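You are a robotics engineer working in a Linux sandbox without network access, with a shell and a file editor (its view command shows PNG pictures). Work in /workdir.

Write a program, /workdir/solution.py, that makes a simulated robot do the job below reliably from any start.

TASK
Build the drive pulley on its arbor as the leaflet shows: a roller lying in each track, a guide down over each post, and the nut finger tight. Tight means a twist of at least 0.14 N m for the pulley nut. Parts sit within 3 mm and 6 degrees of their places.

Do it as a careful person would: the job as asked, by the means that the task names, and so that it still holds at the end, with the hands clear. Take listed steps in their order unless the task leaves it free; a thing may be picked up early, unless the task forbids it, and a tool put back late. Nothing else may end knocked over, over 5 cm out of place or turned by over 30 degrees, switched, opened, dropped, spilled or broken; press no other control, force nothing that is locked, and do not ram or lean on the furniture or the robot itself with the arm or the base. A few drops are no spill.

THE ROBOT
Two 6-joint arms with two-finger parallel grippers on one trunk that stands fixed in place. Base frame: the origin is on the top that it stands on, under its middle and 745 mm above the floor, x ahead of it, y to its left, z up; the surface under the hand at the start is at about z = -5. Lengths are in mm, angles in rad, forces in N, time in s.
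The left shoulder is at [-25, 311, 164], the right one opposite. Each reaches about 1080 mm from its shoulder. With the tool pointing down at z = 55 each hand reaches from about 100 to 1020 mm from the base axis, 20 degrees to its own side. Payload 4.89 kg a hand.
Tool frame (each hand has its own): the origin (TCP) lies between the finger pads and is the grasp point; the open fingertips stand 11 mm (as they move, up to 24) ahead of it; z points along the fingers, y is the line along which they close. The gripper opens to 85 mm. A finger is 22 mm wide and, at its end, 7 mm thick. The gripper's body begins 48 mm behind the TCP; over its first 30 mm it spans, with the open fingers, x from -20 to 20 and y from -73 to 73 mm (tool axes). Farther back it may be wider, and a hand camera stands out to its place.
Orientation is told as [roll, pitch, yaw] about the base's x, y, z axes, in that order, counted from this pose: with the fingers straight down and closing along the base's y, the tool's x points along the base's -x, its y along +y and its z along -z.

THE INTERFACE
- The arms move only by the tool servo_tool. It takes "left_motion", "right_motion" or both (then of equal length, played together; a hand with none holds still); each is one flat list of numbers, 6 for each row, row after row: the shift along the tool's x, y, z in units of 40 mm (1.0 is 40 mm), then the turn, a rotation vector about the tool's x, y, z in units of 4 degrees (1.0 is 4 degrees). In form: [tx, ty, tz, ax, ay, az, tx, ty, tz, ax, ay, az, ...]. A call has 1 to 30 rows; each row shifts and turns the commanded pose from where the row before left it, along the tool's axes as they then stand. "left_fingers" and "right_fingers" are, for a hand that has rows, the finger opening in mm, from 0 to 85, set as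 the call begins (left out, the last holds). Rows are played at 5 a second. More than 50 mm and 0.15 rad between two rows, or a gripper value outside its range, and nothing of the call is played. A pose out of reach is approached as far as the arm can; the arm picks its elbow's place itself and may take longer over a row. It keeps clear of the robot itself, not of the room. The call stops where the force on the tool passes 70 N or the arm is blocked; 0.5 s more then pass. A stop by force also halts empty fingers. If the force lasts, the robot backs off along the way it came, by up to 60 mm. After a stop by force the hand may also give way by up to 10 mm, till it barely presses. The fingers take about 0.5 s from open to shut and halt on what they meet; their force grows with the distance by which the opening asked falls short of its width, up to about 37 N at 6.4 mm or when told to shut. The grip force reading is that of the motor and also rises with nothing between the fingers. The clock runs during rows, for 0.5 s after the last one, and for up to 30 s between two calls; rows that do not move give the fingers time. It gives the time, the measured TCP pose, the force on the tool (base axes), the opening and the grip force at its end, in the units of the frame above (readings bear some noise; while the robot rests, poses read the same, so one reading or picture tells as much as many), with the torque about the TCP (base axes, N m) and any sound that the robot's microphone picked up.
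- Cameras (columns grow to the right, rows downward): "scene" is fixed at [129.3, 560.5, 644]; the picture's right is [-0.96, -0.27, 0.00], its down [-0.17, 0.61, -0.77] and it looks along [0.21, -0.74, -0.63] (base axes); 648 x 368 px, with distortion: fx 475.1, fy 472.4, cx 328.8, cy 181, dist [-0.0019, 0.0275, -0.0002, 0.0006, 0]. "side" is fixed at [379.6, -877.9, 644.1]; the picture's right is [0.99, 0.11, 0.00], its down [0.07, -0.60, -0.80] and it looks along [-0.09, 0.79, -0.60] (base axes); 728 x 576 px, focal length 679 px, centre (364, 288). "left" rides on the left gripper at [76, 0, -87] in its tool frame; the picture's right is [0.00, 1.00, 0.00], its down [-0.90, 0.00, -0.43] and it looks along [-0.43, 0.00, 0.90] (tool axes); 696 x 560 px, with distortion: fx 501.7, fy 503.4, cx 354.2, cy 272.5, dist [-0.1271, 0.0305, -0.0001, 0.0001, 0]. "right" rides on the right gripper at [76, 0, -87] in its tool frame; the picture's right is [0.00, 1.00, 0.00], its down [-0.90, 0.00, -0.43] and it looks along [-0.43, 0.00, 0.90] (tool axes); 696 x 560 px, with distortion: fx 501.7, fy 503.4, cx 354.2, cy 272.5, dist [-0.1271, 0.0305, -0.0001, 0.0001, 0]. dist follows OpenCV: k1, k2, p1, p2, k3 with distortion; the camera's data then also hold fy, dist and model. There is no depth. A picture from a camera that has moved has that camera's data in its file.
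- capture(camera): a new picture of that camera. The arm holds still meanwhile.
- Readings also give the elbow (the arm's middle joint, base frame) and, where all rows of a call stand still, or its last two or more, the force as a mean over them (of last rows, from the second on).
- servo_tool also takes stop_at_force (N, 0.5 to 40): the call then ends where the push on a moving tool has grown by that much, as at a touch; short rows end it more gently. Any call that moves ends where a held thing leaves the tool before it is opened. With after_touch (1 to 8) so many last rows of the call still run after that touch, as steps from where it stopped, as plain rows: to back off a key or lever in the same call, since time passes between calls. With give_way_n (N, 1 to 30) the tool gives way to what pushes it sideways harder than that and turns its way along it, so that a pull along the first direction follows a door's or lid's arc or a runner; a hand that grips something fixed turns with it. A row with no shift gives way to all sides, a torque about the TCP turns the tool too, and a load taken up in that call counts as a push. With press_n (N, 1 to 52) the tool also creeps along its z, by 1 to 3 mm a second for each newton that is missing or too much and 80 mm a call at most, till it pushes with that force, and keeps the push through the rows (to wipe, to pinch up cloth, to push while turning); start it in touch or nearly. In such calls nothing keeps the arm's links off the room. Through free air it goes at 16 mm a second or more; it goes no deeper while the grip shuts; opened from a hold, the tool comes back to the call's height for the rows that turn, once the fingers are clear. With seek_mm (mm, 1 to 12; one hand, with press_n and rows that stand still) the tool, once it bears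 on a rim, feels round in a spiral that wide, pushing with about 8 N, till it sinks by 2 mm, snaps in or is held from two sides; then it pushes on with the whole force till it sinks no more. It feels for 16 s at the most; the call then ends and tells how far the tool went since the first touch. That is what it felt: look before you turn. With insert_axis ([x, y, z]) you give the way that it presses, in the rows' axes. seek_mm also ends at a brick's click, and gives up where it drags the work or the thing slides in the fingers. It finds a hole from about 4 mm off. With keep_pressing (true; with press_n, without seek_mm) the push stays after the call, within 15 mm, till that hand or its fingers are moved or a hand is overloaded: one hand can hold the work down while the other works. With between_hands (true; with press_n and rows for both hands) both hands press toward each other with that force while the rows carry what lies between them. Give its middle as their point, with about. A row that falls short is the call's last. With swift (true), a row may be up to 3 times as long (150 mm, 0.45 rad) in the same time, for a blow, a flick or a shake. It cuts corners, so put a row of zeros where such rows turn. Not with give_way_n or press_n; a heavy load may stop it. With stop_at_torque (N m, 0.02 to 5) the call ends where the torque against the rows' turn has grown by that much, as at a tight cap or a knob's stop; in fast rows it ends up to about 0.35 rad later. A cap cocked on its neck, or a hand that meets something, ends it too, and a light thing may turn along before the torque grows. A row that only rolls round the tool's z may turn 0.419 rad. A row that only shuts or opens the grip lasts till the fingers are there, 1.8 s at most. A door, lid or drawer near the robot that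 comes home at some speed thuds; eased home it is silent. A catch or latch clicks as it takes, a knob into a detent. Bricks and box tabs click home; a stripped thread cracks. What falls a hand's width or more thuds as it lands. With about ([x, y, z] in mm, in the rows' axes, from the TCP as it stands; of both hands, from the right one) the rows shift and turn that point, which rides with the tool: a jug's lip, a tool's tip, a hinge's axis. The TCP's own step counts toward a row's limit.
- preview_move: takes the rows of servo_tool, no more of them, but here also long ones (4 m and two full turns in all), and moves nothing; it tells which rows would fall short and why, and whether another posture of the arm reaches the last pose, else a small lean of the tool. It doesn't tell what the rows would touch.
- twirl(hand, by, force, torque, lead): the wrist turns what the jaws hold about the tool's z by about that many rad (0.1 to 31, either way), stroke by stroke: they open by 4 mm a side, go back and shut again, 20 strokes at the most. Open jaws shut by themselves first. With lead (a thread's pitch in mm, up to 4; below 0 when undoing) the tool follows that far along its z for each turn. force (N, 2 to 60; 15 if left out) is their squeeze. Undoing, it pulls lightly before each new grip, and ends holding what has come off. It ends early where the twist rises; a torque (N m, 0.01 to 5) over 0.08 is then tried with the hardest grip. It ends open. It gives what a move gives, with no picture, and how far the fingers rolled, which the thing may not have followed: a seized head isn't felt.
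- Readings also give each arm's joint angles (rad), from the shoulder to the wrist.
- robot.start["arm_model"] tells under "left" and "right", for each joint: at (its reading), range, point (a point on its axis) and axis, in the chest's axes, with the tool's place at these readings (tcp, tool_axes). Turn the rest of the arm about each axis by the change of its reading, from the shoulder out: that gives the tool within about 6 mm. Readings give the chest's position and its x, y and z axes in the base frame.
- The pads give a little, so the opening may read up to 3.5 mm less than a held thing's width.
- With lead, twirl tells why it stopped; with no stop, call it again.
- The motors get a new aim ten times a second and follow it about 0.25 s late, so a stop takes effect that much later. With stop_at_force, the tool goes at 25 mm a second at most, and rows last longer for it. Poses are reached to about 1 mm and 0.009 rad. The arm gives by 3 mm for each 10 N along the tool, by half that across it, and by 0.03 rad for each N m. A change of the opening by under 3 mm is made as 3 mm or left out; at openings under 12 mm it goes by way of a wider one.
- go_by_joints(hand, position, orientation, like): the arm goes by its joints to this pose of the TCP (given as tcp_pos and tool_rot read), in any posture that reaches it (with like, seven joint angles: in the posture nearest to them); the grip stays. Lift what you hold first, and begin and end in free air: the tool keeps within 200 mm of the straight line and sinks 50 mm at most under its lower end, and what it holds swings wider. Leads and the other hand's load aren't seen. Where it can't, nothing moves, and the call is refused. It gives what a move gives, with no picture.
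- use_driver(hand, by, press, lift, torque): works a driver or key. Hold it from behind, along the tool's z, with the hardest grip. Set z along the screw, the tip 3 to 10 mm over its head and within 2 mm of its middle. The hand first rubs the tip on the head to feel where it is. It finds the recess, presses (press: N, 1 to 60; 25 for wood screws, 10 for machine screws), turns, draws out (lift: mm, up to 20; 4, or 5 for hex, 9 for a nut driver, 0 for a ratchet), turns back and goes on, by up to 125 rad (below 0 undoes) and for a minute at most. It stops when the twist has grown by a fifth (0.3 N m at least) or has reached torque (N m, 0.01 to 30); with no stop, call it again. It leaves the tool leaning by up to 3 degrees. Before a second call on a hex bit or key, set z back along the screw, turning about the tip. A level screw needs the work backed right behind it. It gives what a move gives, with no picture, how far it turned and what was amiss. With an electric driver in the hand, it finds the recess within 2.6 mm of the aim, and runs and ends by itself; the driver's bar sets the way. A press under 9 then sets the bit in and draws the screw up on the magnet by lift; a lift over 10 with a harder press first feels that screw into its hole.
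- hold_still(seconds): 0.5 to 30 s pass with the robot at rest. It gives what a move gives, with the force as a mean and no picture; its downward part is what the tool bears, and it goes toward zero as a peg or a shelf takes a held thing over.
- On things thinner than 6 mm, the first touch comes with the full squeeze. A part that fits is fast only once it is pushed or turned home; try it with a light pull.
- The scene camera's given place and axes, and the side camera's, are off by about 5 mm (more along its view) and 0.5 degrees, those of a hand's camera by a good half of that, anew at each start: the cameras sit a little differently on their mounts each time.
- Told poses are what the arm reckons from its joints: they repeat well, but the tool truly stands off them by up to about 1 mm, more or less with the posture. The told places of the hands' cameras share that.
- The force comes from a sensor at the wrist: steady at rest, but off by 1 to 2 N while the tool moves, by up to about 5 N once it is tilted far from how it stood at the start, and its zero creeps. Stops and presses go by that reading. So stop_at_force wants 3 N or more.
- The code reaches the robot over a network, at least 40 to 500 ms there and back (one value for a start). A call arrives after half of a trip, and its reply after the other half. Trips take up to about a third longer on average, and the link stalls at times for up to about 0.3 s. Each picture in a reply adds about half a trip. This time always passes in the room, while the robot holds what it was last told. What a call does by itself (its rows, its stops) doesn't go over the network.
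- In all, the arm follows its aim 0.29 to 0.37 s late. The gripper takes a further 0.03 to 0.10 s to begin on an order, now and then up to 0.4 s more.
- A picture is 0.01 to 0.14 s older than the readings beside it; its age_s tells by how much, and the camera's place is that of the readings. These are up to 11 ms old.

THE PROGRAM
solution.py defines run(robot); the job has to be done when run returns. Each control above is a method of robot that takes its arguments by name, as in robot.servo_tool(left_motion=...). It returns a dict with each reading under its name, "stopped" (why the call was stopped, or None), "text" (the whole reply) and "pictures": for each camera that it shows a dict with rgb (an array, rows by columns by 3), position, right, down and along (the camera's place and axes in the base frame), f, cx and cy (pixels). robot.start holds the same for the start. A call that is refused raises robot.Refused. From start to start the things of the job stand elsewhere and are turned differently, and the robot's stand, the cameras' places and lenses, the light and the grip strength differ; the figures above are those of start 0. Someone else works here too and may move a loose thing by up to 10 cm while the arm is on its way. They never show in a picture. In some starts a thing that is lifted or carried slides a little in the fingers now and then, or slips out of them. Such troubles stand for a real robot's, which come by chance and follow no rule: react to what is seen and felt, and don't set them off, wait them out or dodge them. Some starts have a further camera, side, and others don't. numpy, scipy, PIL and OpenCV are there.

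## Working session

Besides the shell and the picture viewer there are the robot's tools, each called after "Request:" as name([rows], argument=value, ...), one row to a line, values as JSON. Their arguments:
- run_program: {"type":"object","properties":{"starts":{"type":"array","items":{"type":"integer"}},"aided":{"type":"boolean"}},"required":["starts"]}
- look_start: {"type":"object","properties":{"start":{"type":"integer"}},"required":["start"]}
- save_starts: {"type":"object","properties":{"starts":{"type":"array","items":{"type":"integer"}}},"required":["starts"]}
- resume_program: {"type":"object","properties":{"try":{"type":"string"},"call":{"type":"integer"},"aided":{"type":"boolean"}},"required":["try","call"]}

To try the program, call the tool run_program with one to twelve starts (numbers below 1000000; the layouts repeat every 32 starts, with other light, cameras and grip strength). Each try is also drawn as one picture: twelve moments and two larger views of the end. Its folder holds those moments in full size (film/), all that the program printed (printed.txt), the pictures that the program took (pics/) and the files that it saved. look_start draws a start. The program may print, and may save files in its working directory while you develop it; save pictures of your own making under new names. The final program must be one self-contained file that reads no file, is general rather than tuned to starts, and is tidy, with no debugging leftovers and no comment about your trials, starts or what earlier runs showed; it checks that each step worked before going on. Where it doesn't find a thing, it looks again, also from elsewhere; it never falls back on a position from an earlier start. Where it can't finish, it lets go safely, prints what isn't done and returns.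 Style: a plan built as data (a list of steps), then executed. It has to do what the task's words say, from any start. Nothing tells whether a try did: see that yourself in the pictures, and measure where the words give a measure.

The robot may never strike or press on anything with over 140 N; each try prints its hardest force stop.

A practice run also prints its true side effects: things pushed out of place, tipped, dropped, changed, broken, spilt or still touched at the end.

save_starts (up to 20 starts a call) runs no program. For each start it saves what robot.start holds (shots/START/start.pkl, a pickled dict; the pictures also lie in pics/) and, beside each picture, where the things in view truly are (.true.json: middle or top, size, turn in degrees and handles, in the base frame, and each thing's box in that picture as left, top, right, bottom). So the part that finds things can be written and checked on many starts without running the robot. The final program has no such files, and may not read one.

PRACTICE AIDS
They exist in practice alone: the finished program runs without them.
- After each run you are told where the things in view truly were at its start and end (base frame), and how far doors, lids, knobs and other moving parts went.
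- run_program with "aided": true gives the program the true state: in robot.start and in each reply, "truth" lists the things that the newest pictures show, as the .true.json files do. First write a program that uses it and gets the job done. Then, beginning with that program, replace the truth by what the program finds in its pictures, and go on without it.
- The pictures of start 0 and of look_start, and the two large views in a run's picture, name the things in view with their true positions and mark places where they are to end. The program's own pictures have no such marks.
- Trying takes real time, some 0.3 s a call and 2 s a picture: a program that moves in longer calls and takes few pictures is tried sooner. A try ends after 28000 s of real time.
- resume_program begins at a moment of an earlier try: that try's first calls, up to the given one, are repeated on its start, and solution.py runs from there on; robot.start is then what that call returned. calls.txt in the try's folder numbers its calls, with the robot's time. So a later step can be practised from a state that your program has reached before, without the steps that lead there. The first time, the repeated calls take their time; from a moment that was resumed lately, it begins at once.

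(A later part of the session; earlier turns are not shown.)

Request:
run_program(starts=[4,7,8,11,14,15,20,23,24,25,28,30], aided=true)

```text
start 4: the program ran to its end; ended at 1166 s after 559 calls; force stops 0; side effects: none; picture: runs/025_start4/film.png
truly, at the start (base frame, mm): black spacer ring middle [467.0, -152.0, 11.0], turned -76.0 degrees; steel bush middle [504.0, 20.0, 9.0], turned 120.0 degrees; pulley half middle [145.0, 226.0, 13.0], turned -21.0 degrees; ramp plate middle [330.0, 164.0, -2.0], turned -121.0 degrees; pulley washer middle [479.0, -201.0, 11.0], turned -76.0 degrees; roller weight middle [497.0, -427.0, 1.0], turned 28.0 degrees; roller weight middle [343.0, -101.0, 9.0], turned 69.0 degrees; roller weight middle [568.0, -282.0, 1.0], turned -64.0 degrees; roller weight middle [499.0, -39.0, 1.0], turned -164.0 degrees; roller weight middle [248.0, -65.0, 1.0], turned 75.0 degrees; roller weight middle [395.0, -396.0, 2.0], turned 38.0 degrees; nylon guide middle [253.0, 38.0, 0.0], turned 81.0 degrees; nylon guide middle [389.0, 61.0, 0.0], turned 165.0 degrees; nylon guide middle [245.0, -352.0, 0.0], turned 29.0 degrees; pulley nut middle [445.0, 117.0, -2.0], turned -89.0 degrees; ring board middle [481.0, -211.0, 1.0], turned -76.0 degrees
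truly, at the end (base frame, mm): black spacer ring middle [386.0, -52.0, 23.0], turned -69.0 degrees; steel bush middle [386.0, -52.0, 42.0], turned 117.0 degrees; pulley half middle [386.0, -52.0, 46.0], turned -65.0 degrees; ramp plate middle [386.0, -53.0, 65.0], turned -65.0 degrees; pulley washer middle [386.0, -53.0, 73.0], turned -114.0 degrees; roller weight middle [398.0, -77.0, 48.0], turned 25.0 degrees; roller weight middle [415.0, -54.0, 47.0], turned -95.0 degrees; roller weight middle [370.0, -75.0, 47.0], turned 145.0 degrees; roller weight middle [374.0, -26.0, 48.0], turned -155.0 degrees; roller weight middle [359.0, -49.0, 48.0], turned 85.0 degrees; roller weight middle [402.0, -29.0, 48.0], turned 145.0 degrees; nylon guide middle [421.0, -76.0, 62.0], turned -35.0 degrees; nylon guide middle [390.0, -11.0, 62.0], turned 85.0 degrees; nylon guide middle [349.0, -70.0, 62.0], turned -154.0 degrees; pulley nut middle [386.0, -52.0, 80.0], turned -141.0 degrees; ring board middle [481.0, -211.0, 1.0], turned -76.0 degrees
! #366 v78 place: stopped in row 6 (right hand): the held thing left the tool; the commanded pose is now the
! #417 v89 take: the fingers missed the nylon guide
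! #449 v98 reach_for: the nylon guide is no longer as it was seen
The pulley is built.
wall 1192 cpu 148 views 121 calls 559

start 7: the program ran to its end; ended at 1015 s after 614 calls; force stops 0; side effects: none; picture: runs/025_start7/film.png
truly, at the start (base frame, mm): black spacer ring middle [475.0, -221.0, 19.0], turned -82.0 degrees; steel bush middle [209.0, -131.0, 16.0], turned -44.0 degrees; pulley half middle [188.0, 11.0, 21.0], turned 142.0 degrees; ramp plate middle [549.0, 224.0, 5.0], turned 53.0 degrees; pulley washer middle [482.0, -271.0, 18.0], turned -82.0 degrees; roller weight middle [324.0, -137.0, 9.0], turned 101.0 degrees; roller weight middle [506.0, -118.0, 9.0], turned 9.0 degrees; roller weight middle [555.0, -300.0, 9.0], turned 48.0 degrees; roller weight middle [557.0, -229.0, 9.0], turned 85.0 degrees; roller weight middle [525.0, -30.0, 9.0], turned 125.0 degrees; roller weight middle [445.0, -78.0, 17.0], turned 164.0 degrees; nylon guide middle [232.0, -210.0, 8.0], turned 7.0 degrees; nylon guide middle [575.0, -193.0, 8.0], turned 100.0 degrees; nylon guide middle [316.0, -57.0, 8.0], turned -117.0 degrees; pulley nut middle [434.0, 71.0, 5.0], turned -107.0 degrees; ring board middle [483.0, -281.0, 8.0], turned -82.0 degrees
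truly, at the end (base frame, mm): black spacer ring middle [409.0, -76.0, 31.0], turned 76.0 degrees; steel bush middle [409.0, -76.0, 49.0], turned -50.0 degrees; pulley half middle [409.0, -76.0, 54.0], turned 115.0 degrees; ramp plate middle [409.0, -76.0, 73.0], turned 114.0 degrees; pulley washer middle [482.0, -271.0, 18.0], turned -82.0 degrees; roller weight middle [393.0, -99.0, 55.0], turned 145.0 degrees; roller weight middle [421.0, -101.0, 55.0], turned 25.0 degrees; roller weight middle [437.0, -79.0, 55.0], turned 85.0 degrees; roller weight middle [381.0, -73.0, 55.0], turned -95.0 degrees; roller weight middle [398.0, -51.0, 55.0], turned -155.0 degrees; roller weight middle [426.0, -52.0, 55.0], turned 145.0 degrees; nylon guide middle [376.0, -52.0, 70.0], turned 143.0 degrees; nylon guide middle [447.0, -59.0, 70.0], turned 24.0 degrees; nylon guide middle [278.0, 31.0, 7.0], turned 135.0 degrees; pulley nut middle [434.0, 71.0, 5.0], turned -107.0 degrees; ring board middle [483.0, -281.0, 8.0], turned -82.0 degrees
! #90 v24 set_down: stopped in row 9 (right hand): the held thing left the tool; the commanded pose is now the
! #289 v64 reach_for: the roller weight is no longer as it was seen
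! #322 v71 take: stopped in row 3 (right hand): the held thing left the tool; the commanded pose is now the
! #427 v90 place: the nylon guide would not go down
! #470 v95 place: the nylon guide would not go down
! #513 v100 place: the nylon guide would not go down
! #532 v104 reach_for: the nylon guide is no longer as it was seen
! #541 v107 reach_for: the nylon guide is no longer as it was seen
! #550 v110 reach_for: the nylon guide is no longer as it was seen
! #587 v114 place: the nylon guide would not go down
! #614 v121 fetch: the arm fell short
Could not push a guide down over post 3: the arm fell short.
Not done: push a guide down over post 3; put the washer on; screw the nut on finger tight; clear the hands away and check the pulley.
wall 1134 cpu 128 views 121 calls 614

start 8: the program ran to its end; ended at 1009 s after 516 calls; force stops 0; side effects: none; picture: runs/025_start8/film.png
truly, at the start (base frame, mm): black spacer ring middle [416.0, -131.0, 13.0], turned -53.0 degrees; steel bush middle [94.0, -245.0, 10.0], turned 110.0 degrees; pulley half middle [216.0, 68.0, 15.0], turned 166.0 degrees; ramp plate middle [236.0, 284.0, -1.0], turned -161.0 degrees; pulley washer middle [447.0, -171.0, 12.0], turned -53.0 degrees; roller weight middle [293.0, -171.0, 13.0], turned 145.0 degrees; roller weight middle [288.0, -95.0, 11.0], turned -53.0 degrees; roller weight middle [182.0, -288.0, 3.0], turned 30.0 degrees; roller weight middle [424.0, -363.0, 3.0], turned 54.0 degrees; roller weight middle [377.0, -399.0, 3.0], turned 65.0 degrees; roller weight middle [273.0, -388.0, 3.0], turned 160.0 degrees; nylon guide middle [229.0, -278.0, 2.0], turned -48.0 degrees; nylon guide middle [73.0, 70.0, 2.0], turned -124.0 degrees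; nylon guide middle [-49.0, 70.0, 2.0], turned 29.0 degrees; pulley nut middle [164.0, 231.0, -1.0], turned 127.0 degrees; leaflet middle [526.0, 30.0, 126.0], turned -54.0 degrees
truly, at the end (base frame, mm): black spacer ring middle [328.0, -72.0, 2.0], turned -56.0 degrees; steel bush middle [94.0, -245.0, 10.0], turned 110.0 degrees; pulley half middle [216.0, 68.0, 15.0], turned 166.0 degrees; ramp plate middle [236.0, 284.0, -1.0], turned -161.0 degrees; pulley washer middle [447.0, -171.0, 12.0], turned -53.0 degrees; roller weight middle [383.0, -45.0, 3.0], turned -113.0 degrees; roller weight middle [182.0, -288.0, 3.0], turned 30.0 degrees; roller weight middle [424.0, -363.0, 3.0], turned 54.0 degrees; roller weight middle [377.0, -399.0, 3.0], turned 65.0 degrees; nylon guide middle [229.0, -278.0, 2.0], turned -48.0 degrees; nylon guide middle [73.0, 70.0, 2.0], turned -124.0 degrees; nylon guide middle [-49.0, 70.0, 2.0], turned 29.0 degrees; pulley nut middle [164.0, 231.0, -1.0], turned 127.0 degrees; roller board middle [303.0, -234.0, -1.0], turned -55.0 degrees
! #133 v30 place: stopped in row 19 (left hand): the held thing left the tool; the commanded pose is now the
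! #330 v66 fetch: no black spacer ring was found within reach
! #516 v100 fetch: no black spacer ring was found within reach
Could not put the spacer ring on the arbor: no black spacer ring was found within reach.
Not done: put the spacer ring on the arbor; put the bush on the spacer ring; press the pulley half onto the bush; lay a roller in track 1; lay a roller in track 2; lay a roller in track 3; lay a roller in track 4; lay a roller in track 5; lay a roller in track 6; put the ramp plate on; push a guide down over post 1; push a guide down over post 2; push a guide down over post 3; put the washer on; screw the nut on finger tight; clear the hands away and check the pulley.
wall 1267 cpu 421 views 100 calls 516

start 11: the program ran to its end; ended at 1245 s after 597 calls; force stops 0; side effects: none; picture: runs/025_start11/film.png
truly, at the start (base frame, mm): black spacer ring middle [436.0, -238.0, 16.0], turned -112.0 degrees; steel bush middle [289.0, -171.0, 7.0], turned -8.0 degrees; pulley half middle [454.0, 238.0, 18.0], turned 144.0 degrees; ramp plate middle [363.0, 72.0, 3.0], turned 104.0 degrees; pulley washer middle [417.0, -285.0, 16.0], turned -112.0 degrees; roller weight middle [150.0, -19.0, 6.0], turned 2.0 degrees; roller weight middle [50.0, -232.0, 6.0], turned -67.0 degrees; roller weight middle [314.0, -349.0, 6.0], turned -115.0 degrees; roller weight middle [220.0, -31.0, 5.0], turned -160.0 degrees; roller weight middle [306.0, -41.0, 14.0], turned 126.0 degrees; roller weight middle [164.0, -64.0, 6.0], turned 90.0 degrees; nylon guide middle [250.0, 150.0, 5.0], turned 96.0 degrees; nylon guide middle [227.0, -87.0, 5.0], turned 109.0 degrees; nylon guide middle [447.0, -55.0, 5.0], turned 110.0 degrees; pulley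 nut middle [443.0, -168.0, 2.0], turned 96.0 degrees; leaflet middle [633.0, -103.0, 129.0], turned -97.0 degrees
truly, at the end (base frame, mm): black spacer ring middle [299.0, -80.0, 28.0], turned 166.0 degrees; steel bush middle [299.0, -80.0, 47.0], turned -42.0 degrees; pulley half middle [299.0, -81.0, 51.0], turned 52.0 degrees; ramp plate middle [299.0, -80.0, 70.0], turned 52.0 degrees; pulley washer middle [299.0, -80.0, 78.0], turned -147.0 degrees; roller weight middle [289.0, -54.0, 52.0], turned 21.0 degrees; roller weight middle [317.0, -59.0, 52.0], turned -38.0 degrees; roller weight middle [326.0, -85.0, 52.0], turned 82.0 degrees; roller weight middle [309.0, -106.0, 52.0], turned -157.0 degrees; roller weight middle [271.0, -76.0, 52.0], turned -99.0 degrees; roller weight middle [282.0, -102.0, 52.0], turned 141.0 degrees; nylon guide middle [305.0, -39.0, 67.0], turned 82.0 degrees; nylon guide middle [260.0, -95.0, 67.0], turned -158.0 degrees; nylon guide middle [332.0, -107.0, 67.0], turned -38.0 degrees; pulley nut middle [299.0, -80.0, 85.0], turned 79.0 degrees; roller board middle [209.0, -259.0, 2.0], turned -98.0 degrees
! #246 v53 reach_for: the pulley half is no longer as it was seen
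! #259 v55 place: stopped in row 14 (left hand): the held thing left the tool; the commanded pose is now the
! #391 v80 place: stopped in row 19 (left hand): the held thing left the tool; the commanded pose is now the
! #505 v103 reach_for: the nylon guide is no longer as it was seen
! #511 v105 reach_for: the nylon guide is no longer as it was seen
The pulley is built.
wall 1309 cpu 159 views 122 calls 597

start 14: the program ran to its end; ended at 1084 s after 451 calls; force stops 0; side effects: none; picture: runs/025_start14/film.png
truly, at the start (base frame, mm): black spacer ring middle [416.0, -128.0, 13.0], turned -83.0 degrees; steel bush middle [255.0, 8.0, 4.0], turned -82.0 degrees; pulley half middle [115.0, 128.0, 15.0], turned 33.0 degrees; ramp plate middle [414.0, 156.0, 0.0], turned -10.0 degrees; pulley washer middle [422.0, -177.0, 13.0], turned -83.0 degrees; roller weight middle [329.0, 32.0, 11.0], turned 41.0 degrees; roller weight middle [527.0, -181.0, 3.0], turned 131.0 degrees; roller weight middle [557.0, -299.0, 3.0], turned 88.0 degrees; roller weight middle [223.0, -34.0, 3.0], turned 157.0 degrees; roller weight middle [457.0, -57.0, 3.0], turned 91.0 degrees; roller weight middle [333.0, -358.0, 3.0], turned -140.0 degrees; nylon guide middle [495.0, 6.0, 2.0], turned -25.0 degrees; nylon guide middle [217.0, 129.0, 2.0], turned -176.0 degrees; nylon guide middle [311.0, 73.0, 2.0], turned -167.0 degrees; pulley nut middle [359.0, 276.0, -1.0], turned 54.0 degrees; leaflet middle [662.0, 116.0, 126.0], turned -80.0 degrees
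truly, at the end (base frame, mm): black spacer ring middle [344.0, 0.0, 25.0], turned -15.0 degrees; steel bush middle [344.0, 0.0, 44.0], turned 28.0 degrees; pulley half middle [345.0, 0.0, 48.0], turned 5.0 degrees; ramp plate middle [345.0, 0.0, 67.0], turned 5.0 degrees; pulley washer middle [344.0, 0.0, 74.0], turned 91.0 degrees; roller weight middle [357.0, 25.0, 49.0], turned 155.0 degrees; roller weight middle [317.0, -2.0, 49.0], turned -85.0 degrees; roller weight middle [329.0, 23.0, 49.0], turned -145.0 degrees; roller weight middle [361.0, -23.0, 49.0], turned -145.0 degrees; roller weight middle [373.0, 3.0, 49.0], turned 95.0 degrees; nylon guide middle [379.0, 24.0, 64.0], turned 35.0 degrees; nylon guide middle [307.0, 18.0, 64.0], turned 155.0 degrees; nylon guide middle [349.0, -41.0, 64.0], turned -85.0 degrees; pulley nut middle [344.0, 0.0, 82.0], turned 52.0 degrees; roller board middle [304.0, -197.0, -1.0], turned -83.0 degrees; ring board middle [423.0, -187.0, 2.0], turned -83.0 degrees
The pulley is built.
wall 1080 cpu 110 views 97 calls 451

start 15: the program ran to its end; ended at 1612 s after 639 calls; force stops 0; side effects: none; picture: runs/025_start15/film.png
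truly, at the start (base frame, mm): black spacer ring middle [344.0, -238.0, 11.0], turned -124.0 degrees; steel bush middle [188.0, -130.0, 8.0], turned -142.0 degrees; pulley half middle [150.0, 160.0, 13.0], turned -102.0 degrees; ramp plate middle [406.0, 132.0, -3.0], turned -65.0 degrees; pulley washer middle [316.0, -279.0, 10.0], turned -124.0 degrees; roller weight middle [432.0, -92.0, 1.0], turned -28.0 degrees; roller weight middle [382.0, -70.0, 1.0], turned 127.0 degrees; roller weight middle [136.0, -50.0, 1.0], turned -83.0 degrees; roller weight middle [268.0, 49.0, 1.0], turned 69.0 degrees; roller weight middle [8.0, -128.0, 1.0], turned -58.0 degrees; roller weight middle [135.0, -268.0, 9.0], turned -168.0 degrees; nylon guide middle [304.0, 237.0, 0.0], turned 33.0 degrees; nylon guide middle [172.0, 5.0, 0.0], turned 22.0 degrees; nylon guide middle [413.0, -27.0, 0.0], turned 119.0 degrees; pulley nut middle [269.0, 144.0, -3.0], turned 149.0 degrees; leaflet middle [620.0, -73.0, 124.0], turned -93.0 degrees
truly, at the end (base frame, mm): black spacer ring middle [282.0, -62.0, 23.0], turned -40.0 degrees; steel bush middle [282.0, -62.0, 41.0], turned -139.0 degrees; pulley half middle [284.0, -59.0, 73.0], turned -131.0 degrees; ramp plate middle [406.0, 132.0, -3.0], turned -65.0 degrees; pulley washer middle [316.0, -279.0, 10.0], turned -124.0 degrees; roller weight middle [432.0, -92.0, 1.0], turned -28.0 degrees; roller weight middle [481.0, 227.0, 1.0], turned 134.0 degrees; roller weight middle [136.0, -50.0, 1.0], turned -83.0 degrees; roller weight middle [268.0, 49.0, 1.0], turned 69.0 degrees; roller weight middle [8.0, -128.0, 1.0], turned -58.0 degrees; roller weight middle [135.0, -268.0, 9.0], turned -168.0 degrees; nylon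 guide middle [304.0, 237.0, 0.0], turned 33.0 degrees; nylon guide middle [172.0, 5.0, 0.0], turned 22.0 degrees; nylon guide middle [413.0, -27.0, 0.0], turned 119.0 degrees; pulley nut middle [269.0, 144.0, -3.0], turned 149.0 degrees
! #168 v38 mount: the steel bush does not sit as it should
! #337 v78 fetch: no steel bush was found within reach
! #363 v84 sink: the pulley half slipped out of the fingers
! #508 v121 fetch: no pulley half was found within reach
! #639 v158 fetch: no pulley half was found within reach
Could not press the pulley half onto the bush: no pulley half was found within reach.
Not done: press the pulley half onto the bush; lay a roller in track 1; lay a roller in track 2; lay a roller in track 3; lay a roller in track 4; lay a roller in track 5; lay a roller in track 6; put the ramp plate on; push a guide down over post 1; push a guide down over post 2; push a guide down over post 3; put the washer on; screw the nut on finger tight; clear the hands away and check the pulley.
wall 1633 cpu 465 views 158 calls 639

start 20: the program ran to its end; ended at 1103 s after 517 calls; force stops 1, the hardest at 70 N; side effects: none; picture: runs/025_start20/film.png
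truly, at the start (base frame, mm): black spacer ring middle [334.0, -358.0, 18.0], turned -101.0 degrees; steel bush middle [264.0, -391.0, 15.0], turned -54.0 degrees; pulley half middle [238.0, 21.0, 20.0], turned -178.0 degrees; ramp plate middle [461.0, -47.0, 4.0], turned -106.0 degrees; pulley washer middle [325.0, -407.0, 17.0], turned -101.0 degrees; roller weight middle [215.0, -173.0, 8.0], turned 157.0 degrees; roller weight middle [398.0, -284.0, 8.0], turned 150.0 degrees; roller weight middle [126.0, -328.0, 8.0], turned 63.0 degrees; roller weight middle [232.0, -277.0, 8.0], turned -62.0 degrees; roller weight middle [205.0, -233.0, 8.0], turned -162.0 degrees; roller weight middle [321.0, -556.0, 8.0], turned -12.0 degrees; nylon guide middle [357.0, -22.0, 7.0], turned -36.0 degrees; nylon guide middle [82.0, -125.0, 7.0], turned -75.0 degrees; nylon guide middle [164.0, -61.0, 7.0], turned -13.0 degrees; pulley nut middle [152.0, -217.0, 4.0], turned 19.0 degrees; leaflet middle [549.0, -366.0, 131.0], turned -97.0 degrees
truly, at the end (base frame, mm): black spacer ring middle [305.0, -215.0, 30.0], turned -40.0 degrees; steel bush middle [305.0, -215.0, 48.0], turned -88.0 degrees; pulley half middle [305.0, -215.0, 53.0], turned 152.0 degrees; ramp plate middle [305.0, -215.0, 72.0], turned 152.0 degrees; pulley washer middle [305.0, -215.0, 79.0], turned -172.0 degrees; roller weight middle [305.0, -188.0, 54.0], turned 2.0 degrees; roller weight middle [330.0, -229.0, 54.0], turned -117.0 degrees; roller weight middle [329.0, -201.0, 54.0], turned 120.0 degrees; roller weight middle [281.0, -202.0, 54.0], turned 62.0 degrees; roller weight middle [306.0, -243.0, 54.0], turned 1.0 degrees; roller weight middle [281.0, -230.0, 54.0], turned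 -58.0 degrees; nylon guide middle [327.0, -250.0, 69.0], turned -58.0 degrees; nylon guide middle [325.0, -179.0, 69.0], turned 62.0 degrees; nylon guide middle [264.0, -217.0, 69.0], turned -178.0 degrees; pulley nut middle [305.0, -215.0, 87.0], turned 18.0 degrees; ring board middle [323.0, -417.0, 7.0], turned -101.0 degrees
! #161 v38 set_down: the arm fell short
! #163 v38 fetch: stopped in row 2 (left hand): the force on the tool passed its limit at 70 N (the readings
! #197 v44 place: stopped in row 3 (left hand): the held thing left the tool; the commanded pose is now the 
! #334 v70 fetch: stopped in row 11 (right hand): the arm was blocked (arm near the robot's body); the comma
! #350 v72 take: the arm fell short
! #403 v83 reach_for: the nylon guide is no longer as it was seen
The pulley is built.
wall 1137 cpu 125 views 104 calls 517

start 23: the program ran to its end; ended at 1379 s after 835 calls; force stops 0; side effects: none; picture: runs/025_start23/film.png
truly, at the start (base frame, mm): black spacer ring middle [371.0, -188.0, 16.0], turned -88.0 degrees; steel bush middle [339.0, -224.0, 16.0], turned 97.0 degrees; pulley half middle [124.0, 180.0, 18.0], turned 73.0 degrees; ramp plate middle [295.0, 145.0, 3.0], turned 126.0 degrees; pulley washer middle [373.0, -238.0, 16.0], turned -88.0 degrees; roller weight middle [234.0, -388.0, 7.0], turned -56.0 degrees; roller weight middle [461.0, -166.0, 7.0], turned 32.0 degrees; roller weight middle [132.0, 29.0, 7.0], turned 123.0 degrees; roller weight middle [184.0, -110.0, 7.0], turned 143.0 degrees; roller weight middle [171.0, -207.0, 5.0], turned 111.0 degrees; roller weight middle [414.0, -105.0, 7.0], turned -149.0 degrees; nylon guide middle [150.0, -221.0, 5.0], turned 180.0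 degrees; nylon guide middle [433.0, -40.0, 5.0], turned -116.0 degrees; nylon guide middle [146.0, -371.0, 5.0], turned 15.0 degrees; pulley nut middle [206.0, -32.0, 3.0], turned -129.0 degrees; leaflet middle [610.0, -20.0, 130.0], turned -93.0 degrees
truly, at the end (base frame, mm): black spacer ring middle [310.0, -55.0, 28.0], turned 142.0 degrees; steel bush middle [310.0, -55.0, 47.0], turned 178.0 degrees; pulley half middle [311.0, -56.0, 51.0], turned 52.0 degrees; ramp plate middle [310.0, -55.0, 71.0], turned 52.0 degrees; pulley washer middle [373.0, -238.0, 16.0], turned -88.0 degrees; roller weight middle [321.0, -82.0, 53.0], turned -158.0 degrees; roller weight middle [328.0, -34.0, 53.0], turned 143.0 degrees; roller weight middle [300.0, -30.0, 53.0], turned 22.0 degrees; roller weight middle [283.0, -52.0, 53.0], turned -98.0 degrees; roller weight middle [294.0, -78.0, 53.0], turned 144.0 degrees; roller weight middle [339.0, -59.0, 53.0], turned -98.0 degrees; nylon guide middle [316.0, -14.0, 67.0], turned 83.0 degrees; nylon guide middle [272.0, -71.0, 67.0], turned -158.0 degrees; nylon guide middle [427.0, 71.0, 4.0], turned 23.0 degrees; pulley nut middle [206.0, -32.0, 3.0], turned -129.0 degrees
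! #245 v54 place: stopped in row 6 (left hand): the held thing left the tool; the commanded pose is now the 
! #441 v93 take: the arm fell short
! #546 v96 reach_for: the nylon guide is no longer as it was seen
! #552 v98 reach_for: the nylon guide is no longer as it was seen
! #568 v100 place: stopped in row 8 (right hand): the held thing left the tool; the commanded pose is now the
! #629 v111 place: the nylon guide would not go down
! #681 v119 place: the nylon guide would not go down
! #835 v164 fetch: no nylon guide was found within reach
Could not push a guide down over post 3: no nylon guide was found within reach.
Not done: push a guide down over post 3; put the washer on; screw the nut on finger tight; clear the hands away and check the pulley.
wall 1468 cpu 264 views 164 calls 835

start 24: the program ran to its end; ended at 871 s after 424 calls; force stops 0; side effects: none; picture: runs/025_start24/film.png
truly, at the start (base frame, mm): black spacer ring middle [463.0, -268.0, 14.0], turned -82.0 degrees; steel bush middle [415.0, -170.0, 19.0], turned -123.0 degrees; pulley half middle [235.0, 9.0, 16.0], turned 28.0 degrees; ramp plate middle [409.0, 88.0, 0.0], turned -65.0 degrees; pulley washer middle [470.0, -317.0, 13.0], turned -82.0 degrees; roller weight middle [508.0, -168.0, 4.0], turned -137.0 degrees; roller weight middle [314.0, -124.0, 4.0], turned 115.0 degrees; roller weight middle [585.0, -328.0, 4.0], turned -82.0 degrees; roller weight middle [260.0, -258.0, 12.0], turned -56.0 degrees; roller weight middle [367.0, -391.0, 12.0], turned 25.0 degrees; roller weight middle [448.0, -21.0, 4.0], turned 103.0 degrees; nylon guide middle [565.0, -283.0, 3.0], turned 167.0 degrees; nylon guide middle [503.0, -58.0, 3.0], turned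 -143.0 degrees; nylon guide middle [529.0, 15.0, 3.0], turned 138.0 degrees; pulley nut middle [400.0, 198.0, 0.0], turned 124.0 degrees; leaflet middle [697.0, -38.0, 127.0], turned -82.0 degrees
truly, at the end (base frame, mm): black spacer ring middle [404.0, -126.0, 26.0], turned -91.0 degrees; steel bush middle [404.0, -126.0, 44.0], turned -52.0 degrees; pulley half middle [405.0, -126.0, 49.0], turned -7.0 degrees; ramp plate middle [404.0, -126.0, 68.0], turned -7.0 degrees; pulley washer middle [404.0, -126.0, 75.0], turned -37.0 degrees; roller weight middle [415.0, -151.0, 50.0], turned -158.0 degrees; roller weight middle [422.0, -104.0, 50.0], turned 142.0 degrees; roller weight middle [378.0, -122.0, 50.0], turned 83.0 degrees; roller weight middle [387.0, -148.0, 50.0], turned -37.0 degrees; roller weight middle [432.0, -130.0, 50.0], turned 83.0 degrees; roller weight middle [394.0, -101.0, 50.0], turned -158.0 degrees; nylon guide middle [399.0, -167.0, 65.0], turned -97.0 degrees; nylon guide middle [442.0, -110.0, 65.0], turned 23.0 degrees; nylon guide middle [371.0, -101.0, 65.0], turned 143.0 degrees; pulley nut middle [404.0, -126.0, 82.0], turned 95.0 degrees; roller board middle [324.0, -316.0, 0.0], turned -71.0 degrees
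The pulley is built.
wall 968 cpu 93 views 94 calls 424

start 25: the program ran to its end; ended at 963 s after 475 calls; force stops 0; side effects: none; picture: runs/025_start25/film.png
truly, at the start (base frame, mm): black spacer ring middle [518.0, -176.0, 17.0], turned -36.0 degrees; steel bush middle [373.0, -93.0, 15.0], turned -179.0 degrees; pulley half middle [133.0, -183.0, 19.0], turned 28.0 degrees; ramp plate middle [241.0, 45.0, 4.0], turned -147.0 degrees; pulley washer middle [558.0, -205.0, 17.0], turned -36.0 degrees; roller weight middle [404.0, -477.0, 7.0], turned -168.0 degrees; roller weight middle [325.0, -252.0, 7.0], turned 34.0 degrees; roller weight middle [537.0, -330.0, 15.0], turned 56.0 degrees; roller weight middle [411.0, -139.0, 15.0], turned -132.0 degrees; roller weight middle [289.0, -137.0, 6.0], turned 147.0 degrees; roller weight middle [364.0, -351.0, 7.0], turned 34.0 degrees; nylon guide middle [320.0, -298.0, 6.0], turned -92.0 degrees; nylon guide middle [223.0, -335.0, 6.0], turned -85.0 degrees; nylon guide middle [547.0, -82.0, 6.0], turned 97.0 degrees; pulley nut middle [253.0, -107.0, 3.0], turned -145.0 degrees; leaflet middle [536.0, 88.0, 130.0], turned -31.0 degrees
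truly, at the end (base frame, mm): black spacer ring middle [370.0, -174.0, 29.0], turned 97.0 degrees; steel bush middle [370.0, -174.0, 48.0], turned 176.0 degrees; pulley half middle [371.0, -174.0, 52.0], turned -3.0 degrees; ramp plate middle [370.0, -174.0, 71.0], turned -122.0 degrees; pulley washer middle [370.0, -174.0, 79.0], turned 80.0 degrees; roller weight middle [398.0, -175.0, 53.0], turned -94.0 degrees; roller weight middle [386.0, -150.0, 53.0], turned 149.0 degrees; roller weight middle [383.0, -198.0, 53.0], turned 28.0 degrees; roller weight middle [355.0, -197.0, 53.0], turned -32.0 degrees; roller weight middle [358.0, -149.0, 53.0], turned -153.0 degrees; roller weight middle [343.0, -173.0, 53.0], turned 87.0 degrees; nylon guide middle [335.0, -151.0, 68.0], turned 148.0 degrees; nylon guide middle [369.0, -215.0, 68.0], turned -91.0 degrees; nylon guide middle [407.0, -155.0, 68.0], turned 28.0 degrees; pulley nut middle [370.0, -174.0, 86.0], turned -153.0 degrees; roller board middle [488.0, -318.0, 3.0], turned -37.0 degrees
The pulley is built.
wall 1042 cpu 99 views 102 calls 475

start 28: the program ran to its end; ended at 1059 s after 466 calls; force stops 0; side effects: none; picture: runs/025_start28/film.png
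truly, at the start (base frame, mm): black spacer ring middle [346.0, -161.0, 10.0], turned -91.0 degrees; steel bush middle [244.0, -115.0, 7.0], turned -15.0 degrees; pulley half middle [97.0, 195.0, 12.0], turned -41.0 degrees; ramp plate middle [309.0, 139.0, -3.0], turned -89.0 degrees; pulley washer middle [345.0, -211.0, 10.0], turned -91.0 degrees; roller weight middle [132.0, -13.0, 0.0], turned 176.0 degrees; roller weight middle [318.0, -63.0, 8.0], turned -83.0 degrees; roller weight middle [168.0, 19.0, 0.0], turned 76.0 degrees; roller weight middle [416.0, -43.0, 0.0], turned 175.0 degrees; roller weight middle [386.0, 50.0, 0.0], turned -157.0 degrees; roller weight middle [436.0, -288.0, 0.0], turned -73.0 degrees; nylon guide middle [226.0, -47.0, -1.0], turned 136.0 degrees; nylon guide middle [482.0, -94.0, -1.0], turned -134.0 degrees; nylon guide middle [446.0, -250.0, -1.0], turned -135.0 degrees; pulley nut middle [366.0, 253.0, -3.0], turned -4.0 degrees; leaflet middle [613.0, -65.0, 123.0], turned -91.0 degrees
truly, at the end (base frame, mm): black spacer ring middle [293.0, -25.0, 22.0], turned 7.0 degrees; steel bush middle [293.0, -26.0, 41.0], turned -166.0 degrees; pulley half middle [294.0, -26.0, 45.0], turned -75.0 degrees; ramp plate middle [293.0, -25.0, 64.0], turned 165.0 degrees; pulley washer middle [293.0, -25.0, 72.0], turned -103.0 degrees; roller weight middle [274.0, -46.0, 47.0], turned 135.0 degrees; roller weight middle [286.0, 1.0, 46.0], turned 15.0 degrees; roller weight middle [301.0, -53.0, 47.0], turned -165.0 degrees; roller weight middle [314.0, -6.0, 47.0], turned -44.0 degrees; roller weight middle [321.0, -33.0, 47.0], turned -105.0 degrees; roller weight middle [267.0, -18.0, 47.0], turned 75.0 degrees; nylon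 guide middle [323.0, -55.0, 61.0], turned -47.0 degrees; nylon guide middle [253.0, -36.0, 61.0], turned -165.0 degrees; nylon guide middle [304.0, 15.0, 61.0], turned 75.0 degrees; pulley nut middle [293.0, -25.0, 79.0], turned -94.0 degrees; roller board middle [225.0, -214.0, -4.0], turned -91.0 degrees
The pulley is built.
wall 1118 cpu 113 views 99 calls 466

start 30: the program ran to its end; ended at 1172 s after 534 calls; force stops 0; side effects: none; picture: runs/025_start30/film.png
truly, at the start (base frame, mm): black spacer ring middle [418.0, -249.0, 17.0], turned -42.0 degrees; steel bush middle [482.0, -528.0, 15.0], turned 30.0 degrees; pulley half middle [88.0, -178.0, 19.0], turned 94.0 degrees; ramp plate middle [101.0, 110.0, 4.0], turned 29.0 degrees; pulley washer middle [455.0, -283.0, 17.0], turned -42.0 degrees; roller weight middle [219.0, -134.0, 7.0], turned -157.0 degrees; roller weight middle [332.0, -504.0, 7.0], turned 88.0 degrees; roller weight middle [311.0, -299.0, 6.0], turned 141.0 degrees; roller weight middle [543.0, -393.0, 7.0], turned -165.0 degrees; roller weight middle [224.0, -290.0, 7.0], turned -44.0 degrees; roller weight middle [324.0, -178.0, 15.0], turned 176.0 degrees; nylon guide middle [279.0, -534.0, 6.0], turned -84.0 degrees; nylon guide middle [321.0, -71.0, 6.0], turned -101.0 degrees; nylon guide middle [217.0, -32.0, 6.0], turned -139.0 degrees; pulley nut middle [155.0, -6.0, 3.0], turned -2.0 degrees; leaflet middle [570.0, -73.0, 130.0], turned -35.0 degrees
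truly, at the end (base frame, mm): black spacer ring middle [290.0, -199.0, 29.0], turned 83.0 degrees; steel bush middle [289.0, -199.0, 48.0], turned 78.0 degrees; pulley half middle [290.0, -198.0, 52.0], turned 103.0 degrees; ramp plate middle [289.0, -199.0, 71.0], turned -17.0 degrees; pulley washer middle [289.0, -199.0, 79.0], turned 71.0 degrees; roller weight middle [310.0, -180.0, 53.0], turned -47.0 degrees; roller weight middle [284.0, -171.0, 53.0], turned -167.0 degrees; roller weight middle [263.0, -190.0, 53.0], turned 73.0 degrees; roller weight middle [296.0, -225.0, 53.0], turned 11.0 degrees; roller weight middle [270.0, -217.0, 53.0], turned -47.0 degrees; nylon guide middle [261.0, -168.0, 68.0], turned 134.0 degrees; nylon guide middle [278.0, -238.0, 68.0], turned -107.0 degrees; nylon guide middle [330.0, -189.0, 68.0], turned 13.0 degrees; pulley nut middle [290.0, -199.0, 86.0], turned -150.0 degrees; roller board middle [387.0, -374.0, 3.0], turned -42.0 degrees; ring board middle [462.0, -289.0, 6.0], turned -42.0 degrees
! #101 v27 take: the fingers met something on their way to the roller weight
! #185 v43 place: stopped in row 4 (right hand): the held thing left the tool; the commanded pose is now the
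! #245 v54 take: the fingers met something on their way to the roller weight
! #333 v71 place: stopped in row 6 (right hand): the held thing left the tool; the commanded pose is now the
The pulley is built.
wall 1181 cpu 150 views 111 calls 534
```

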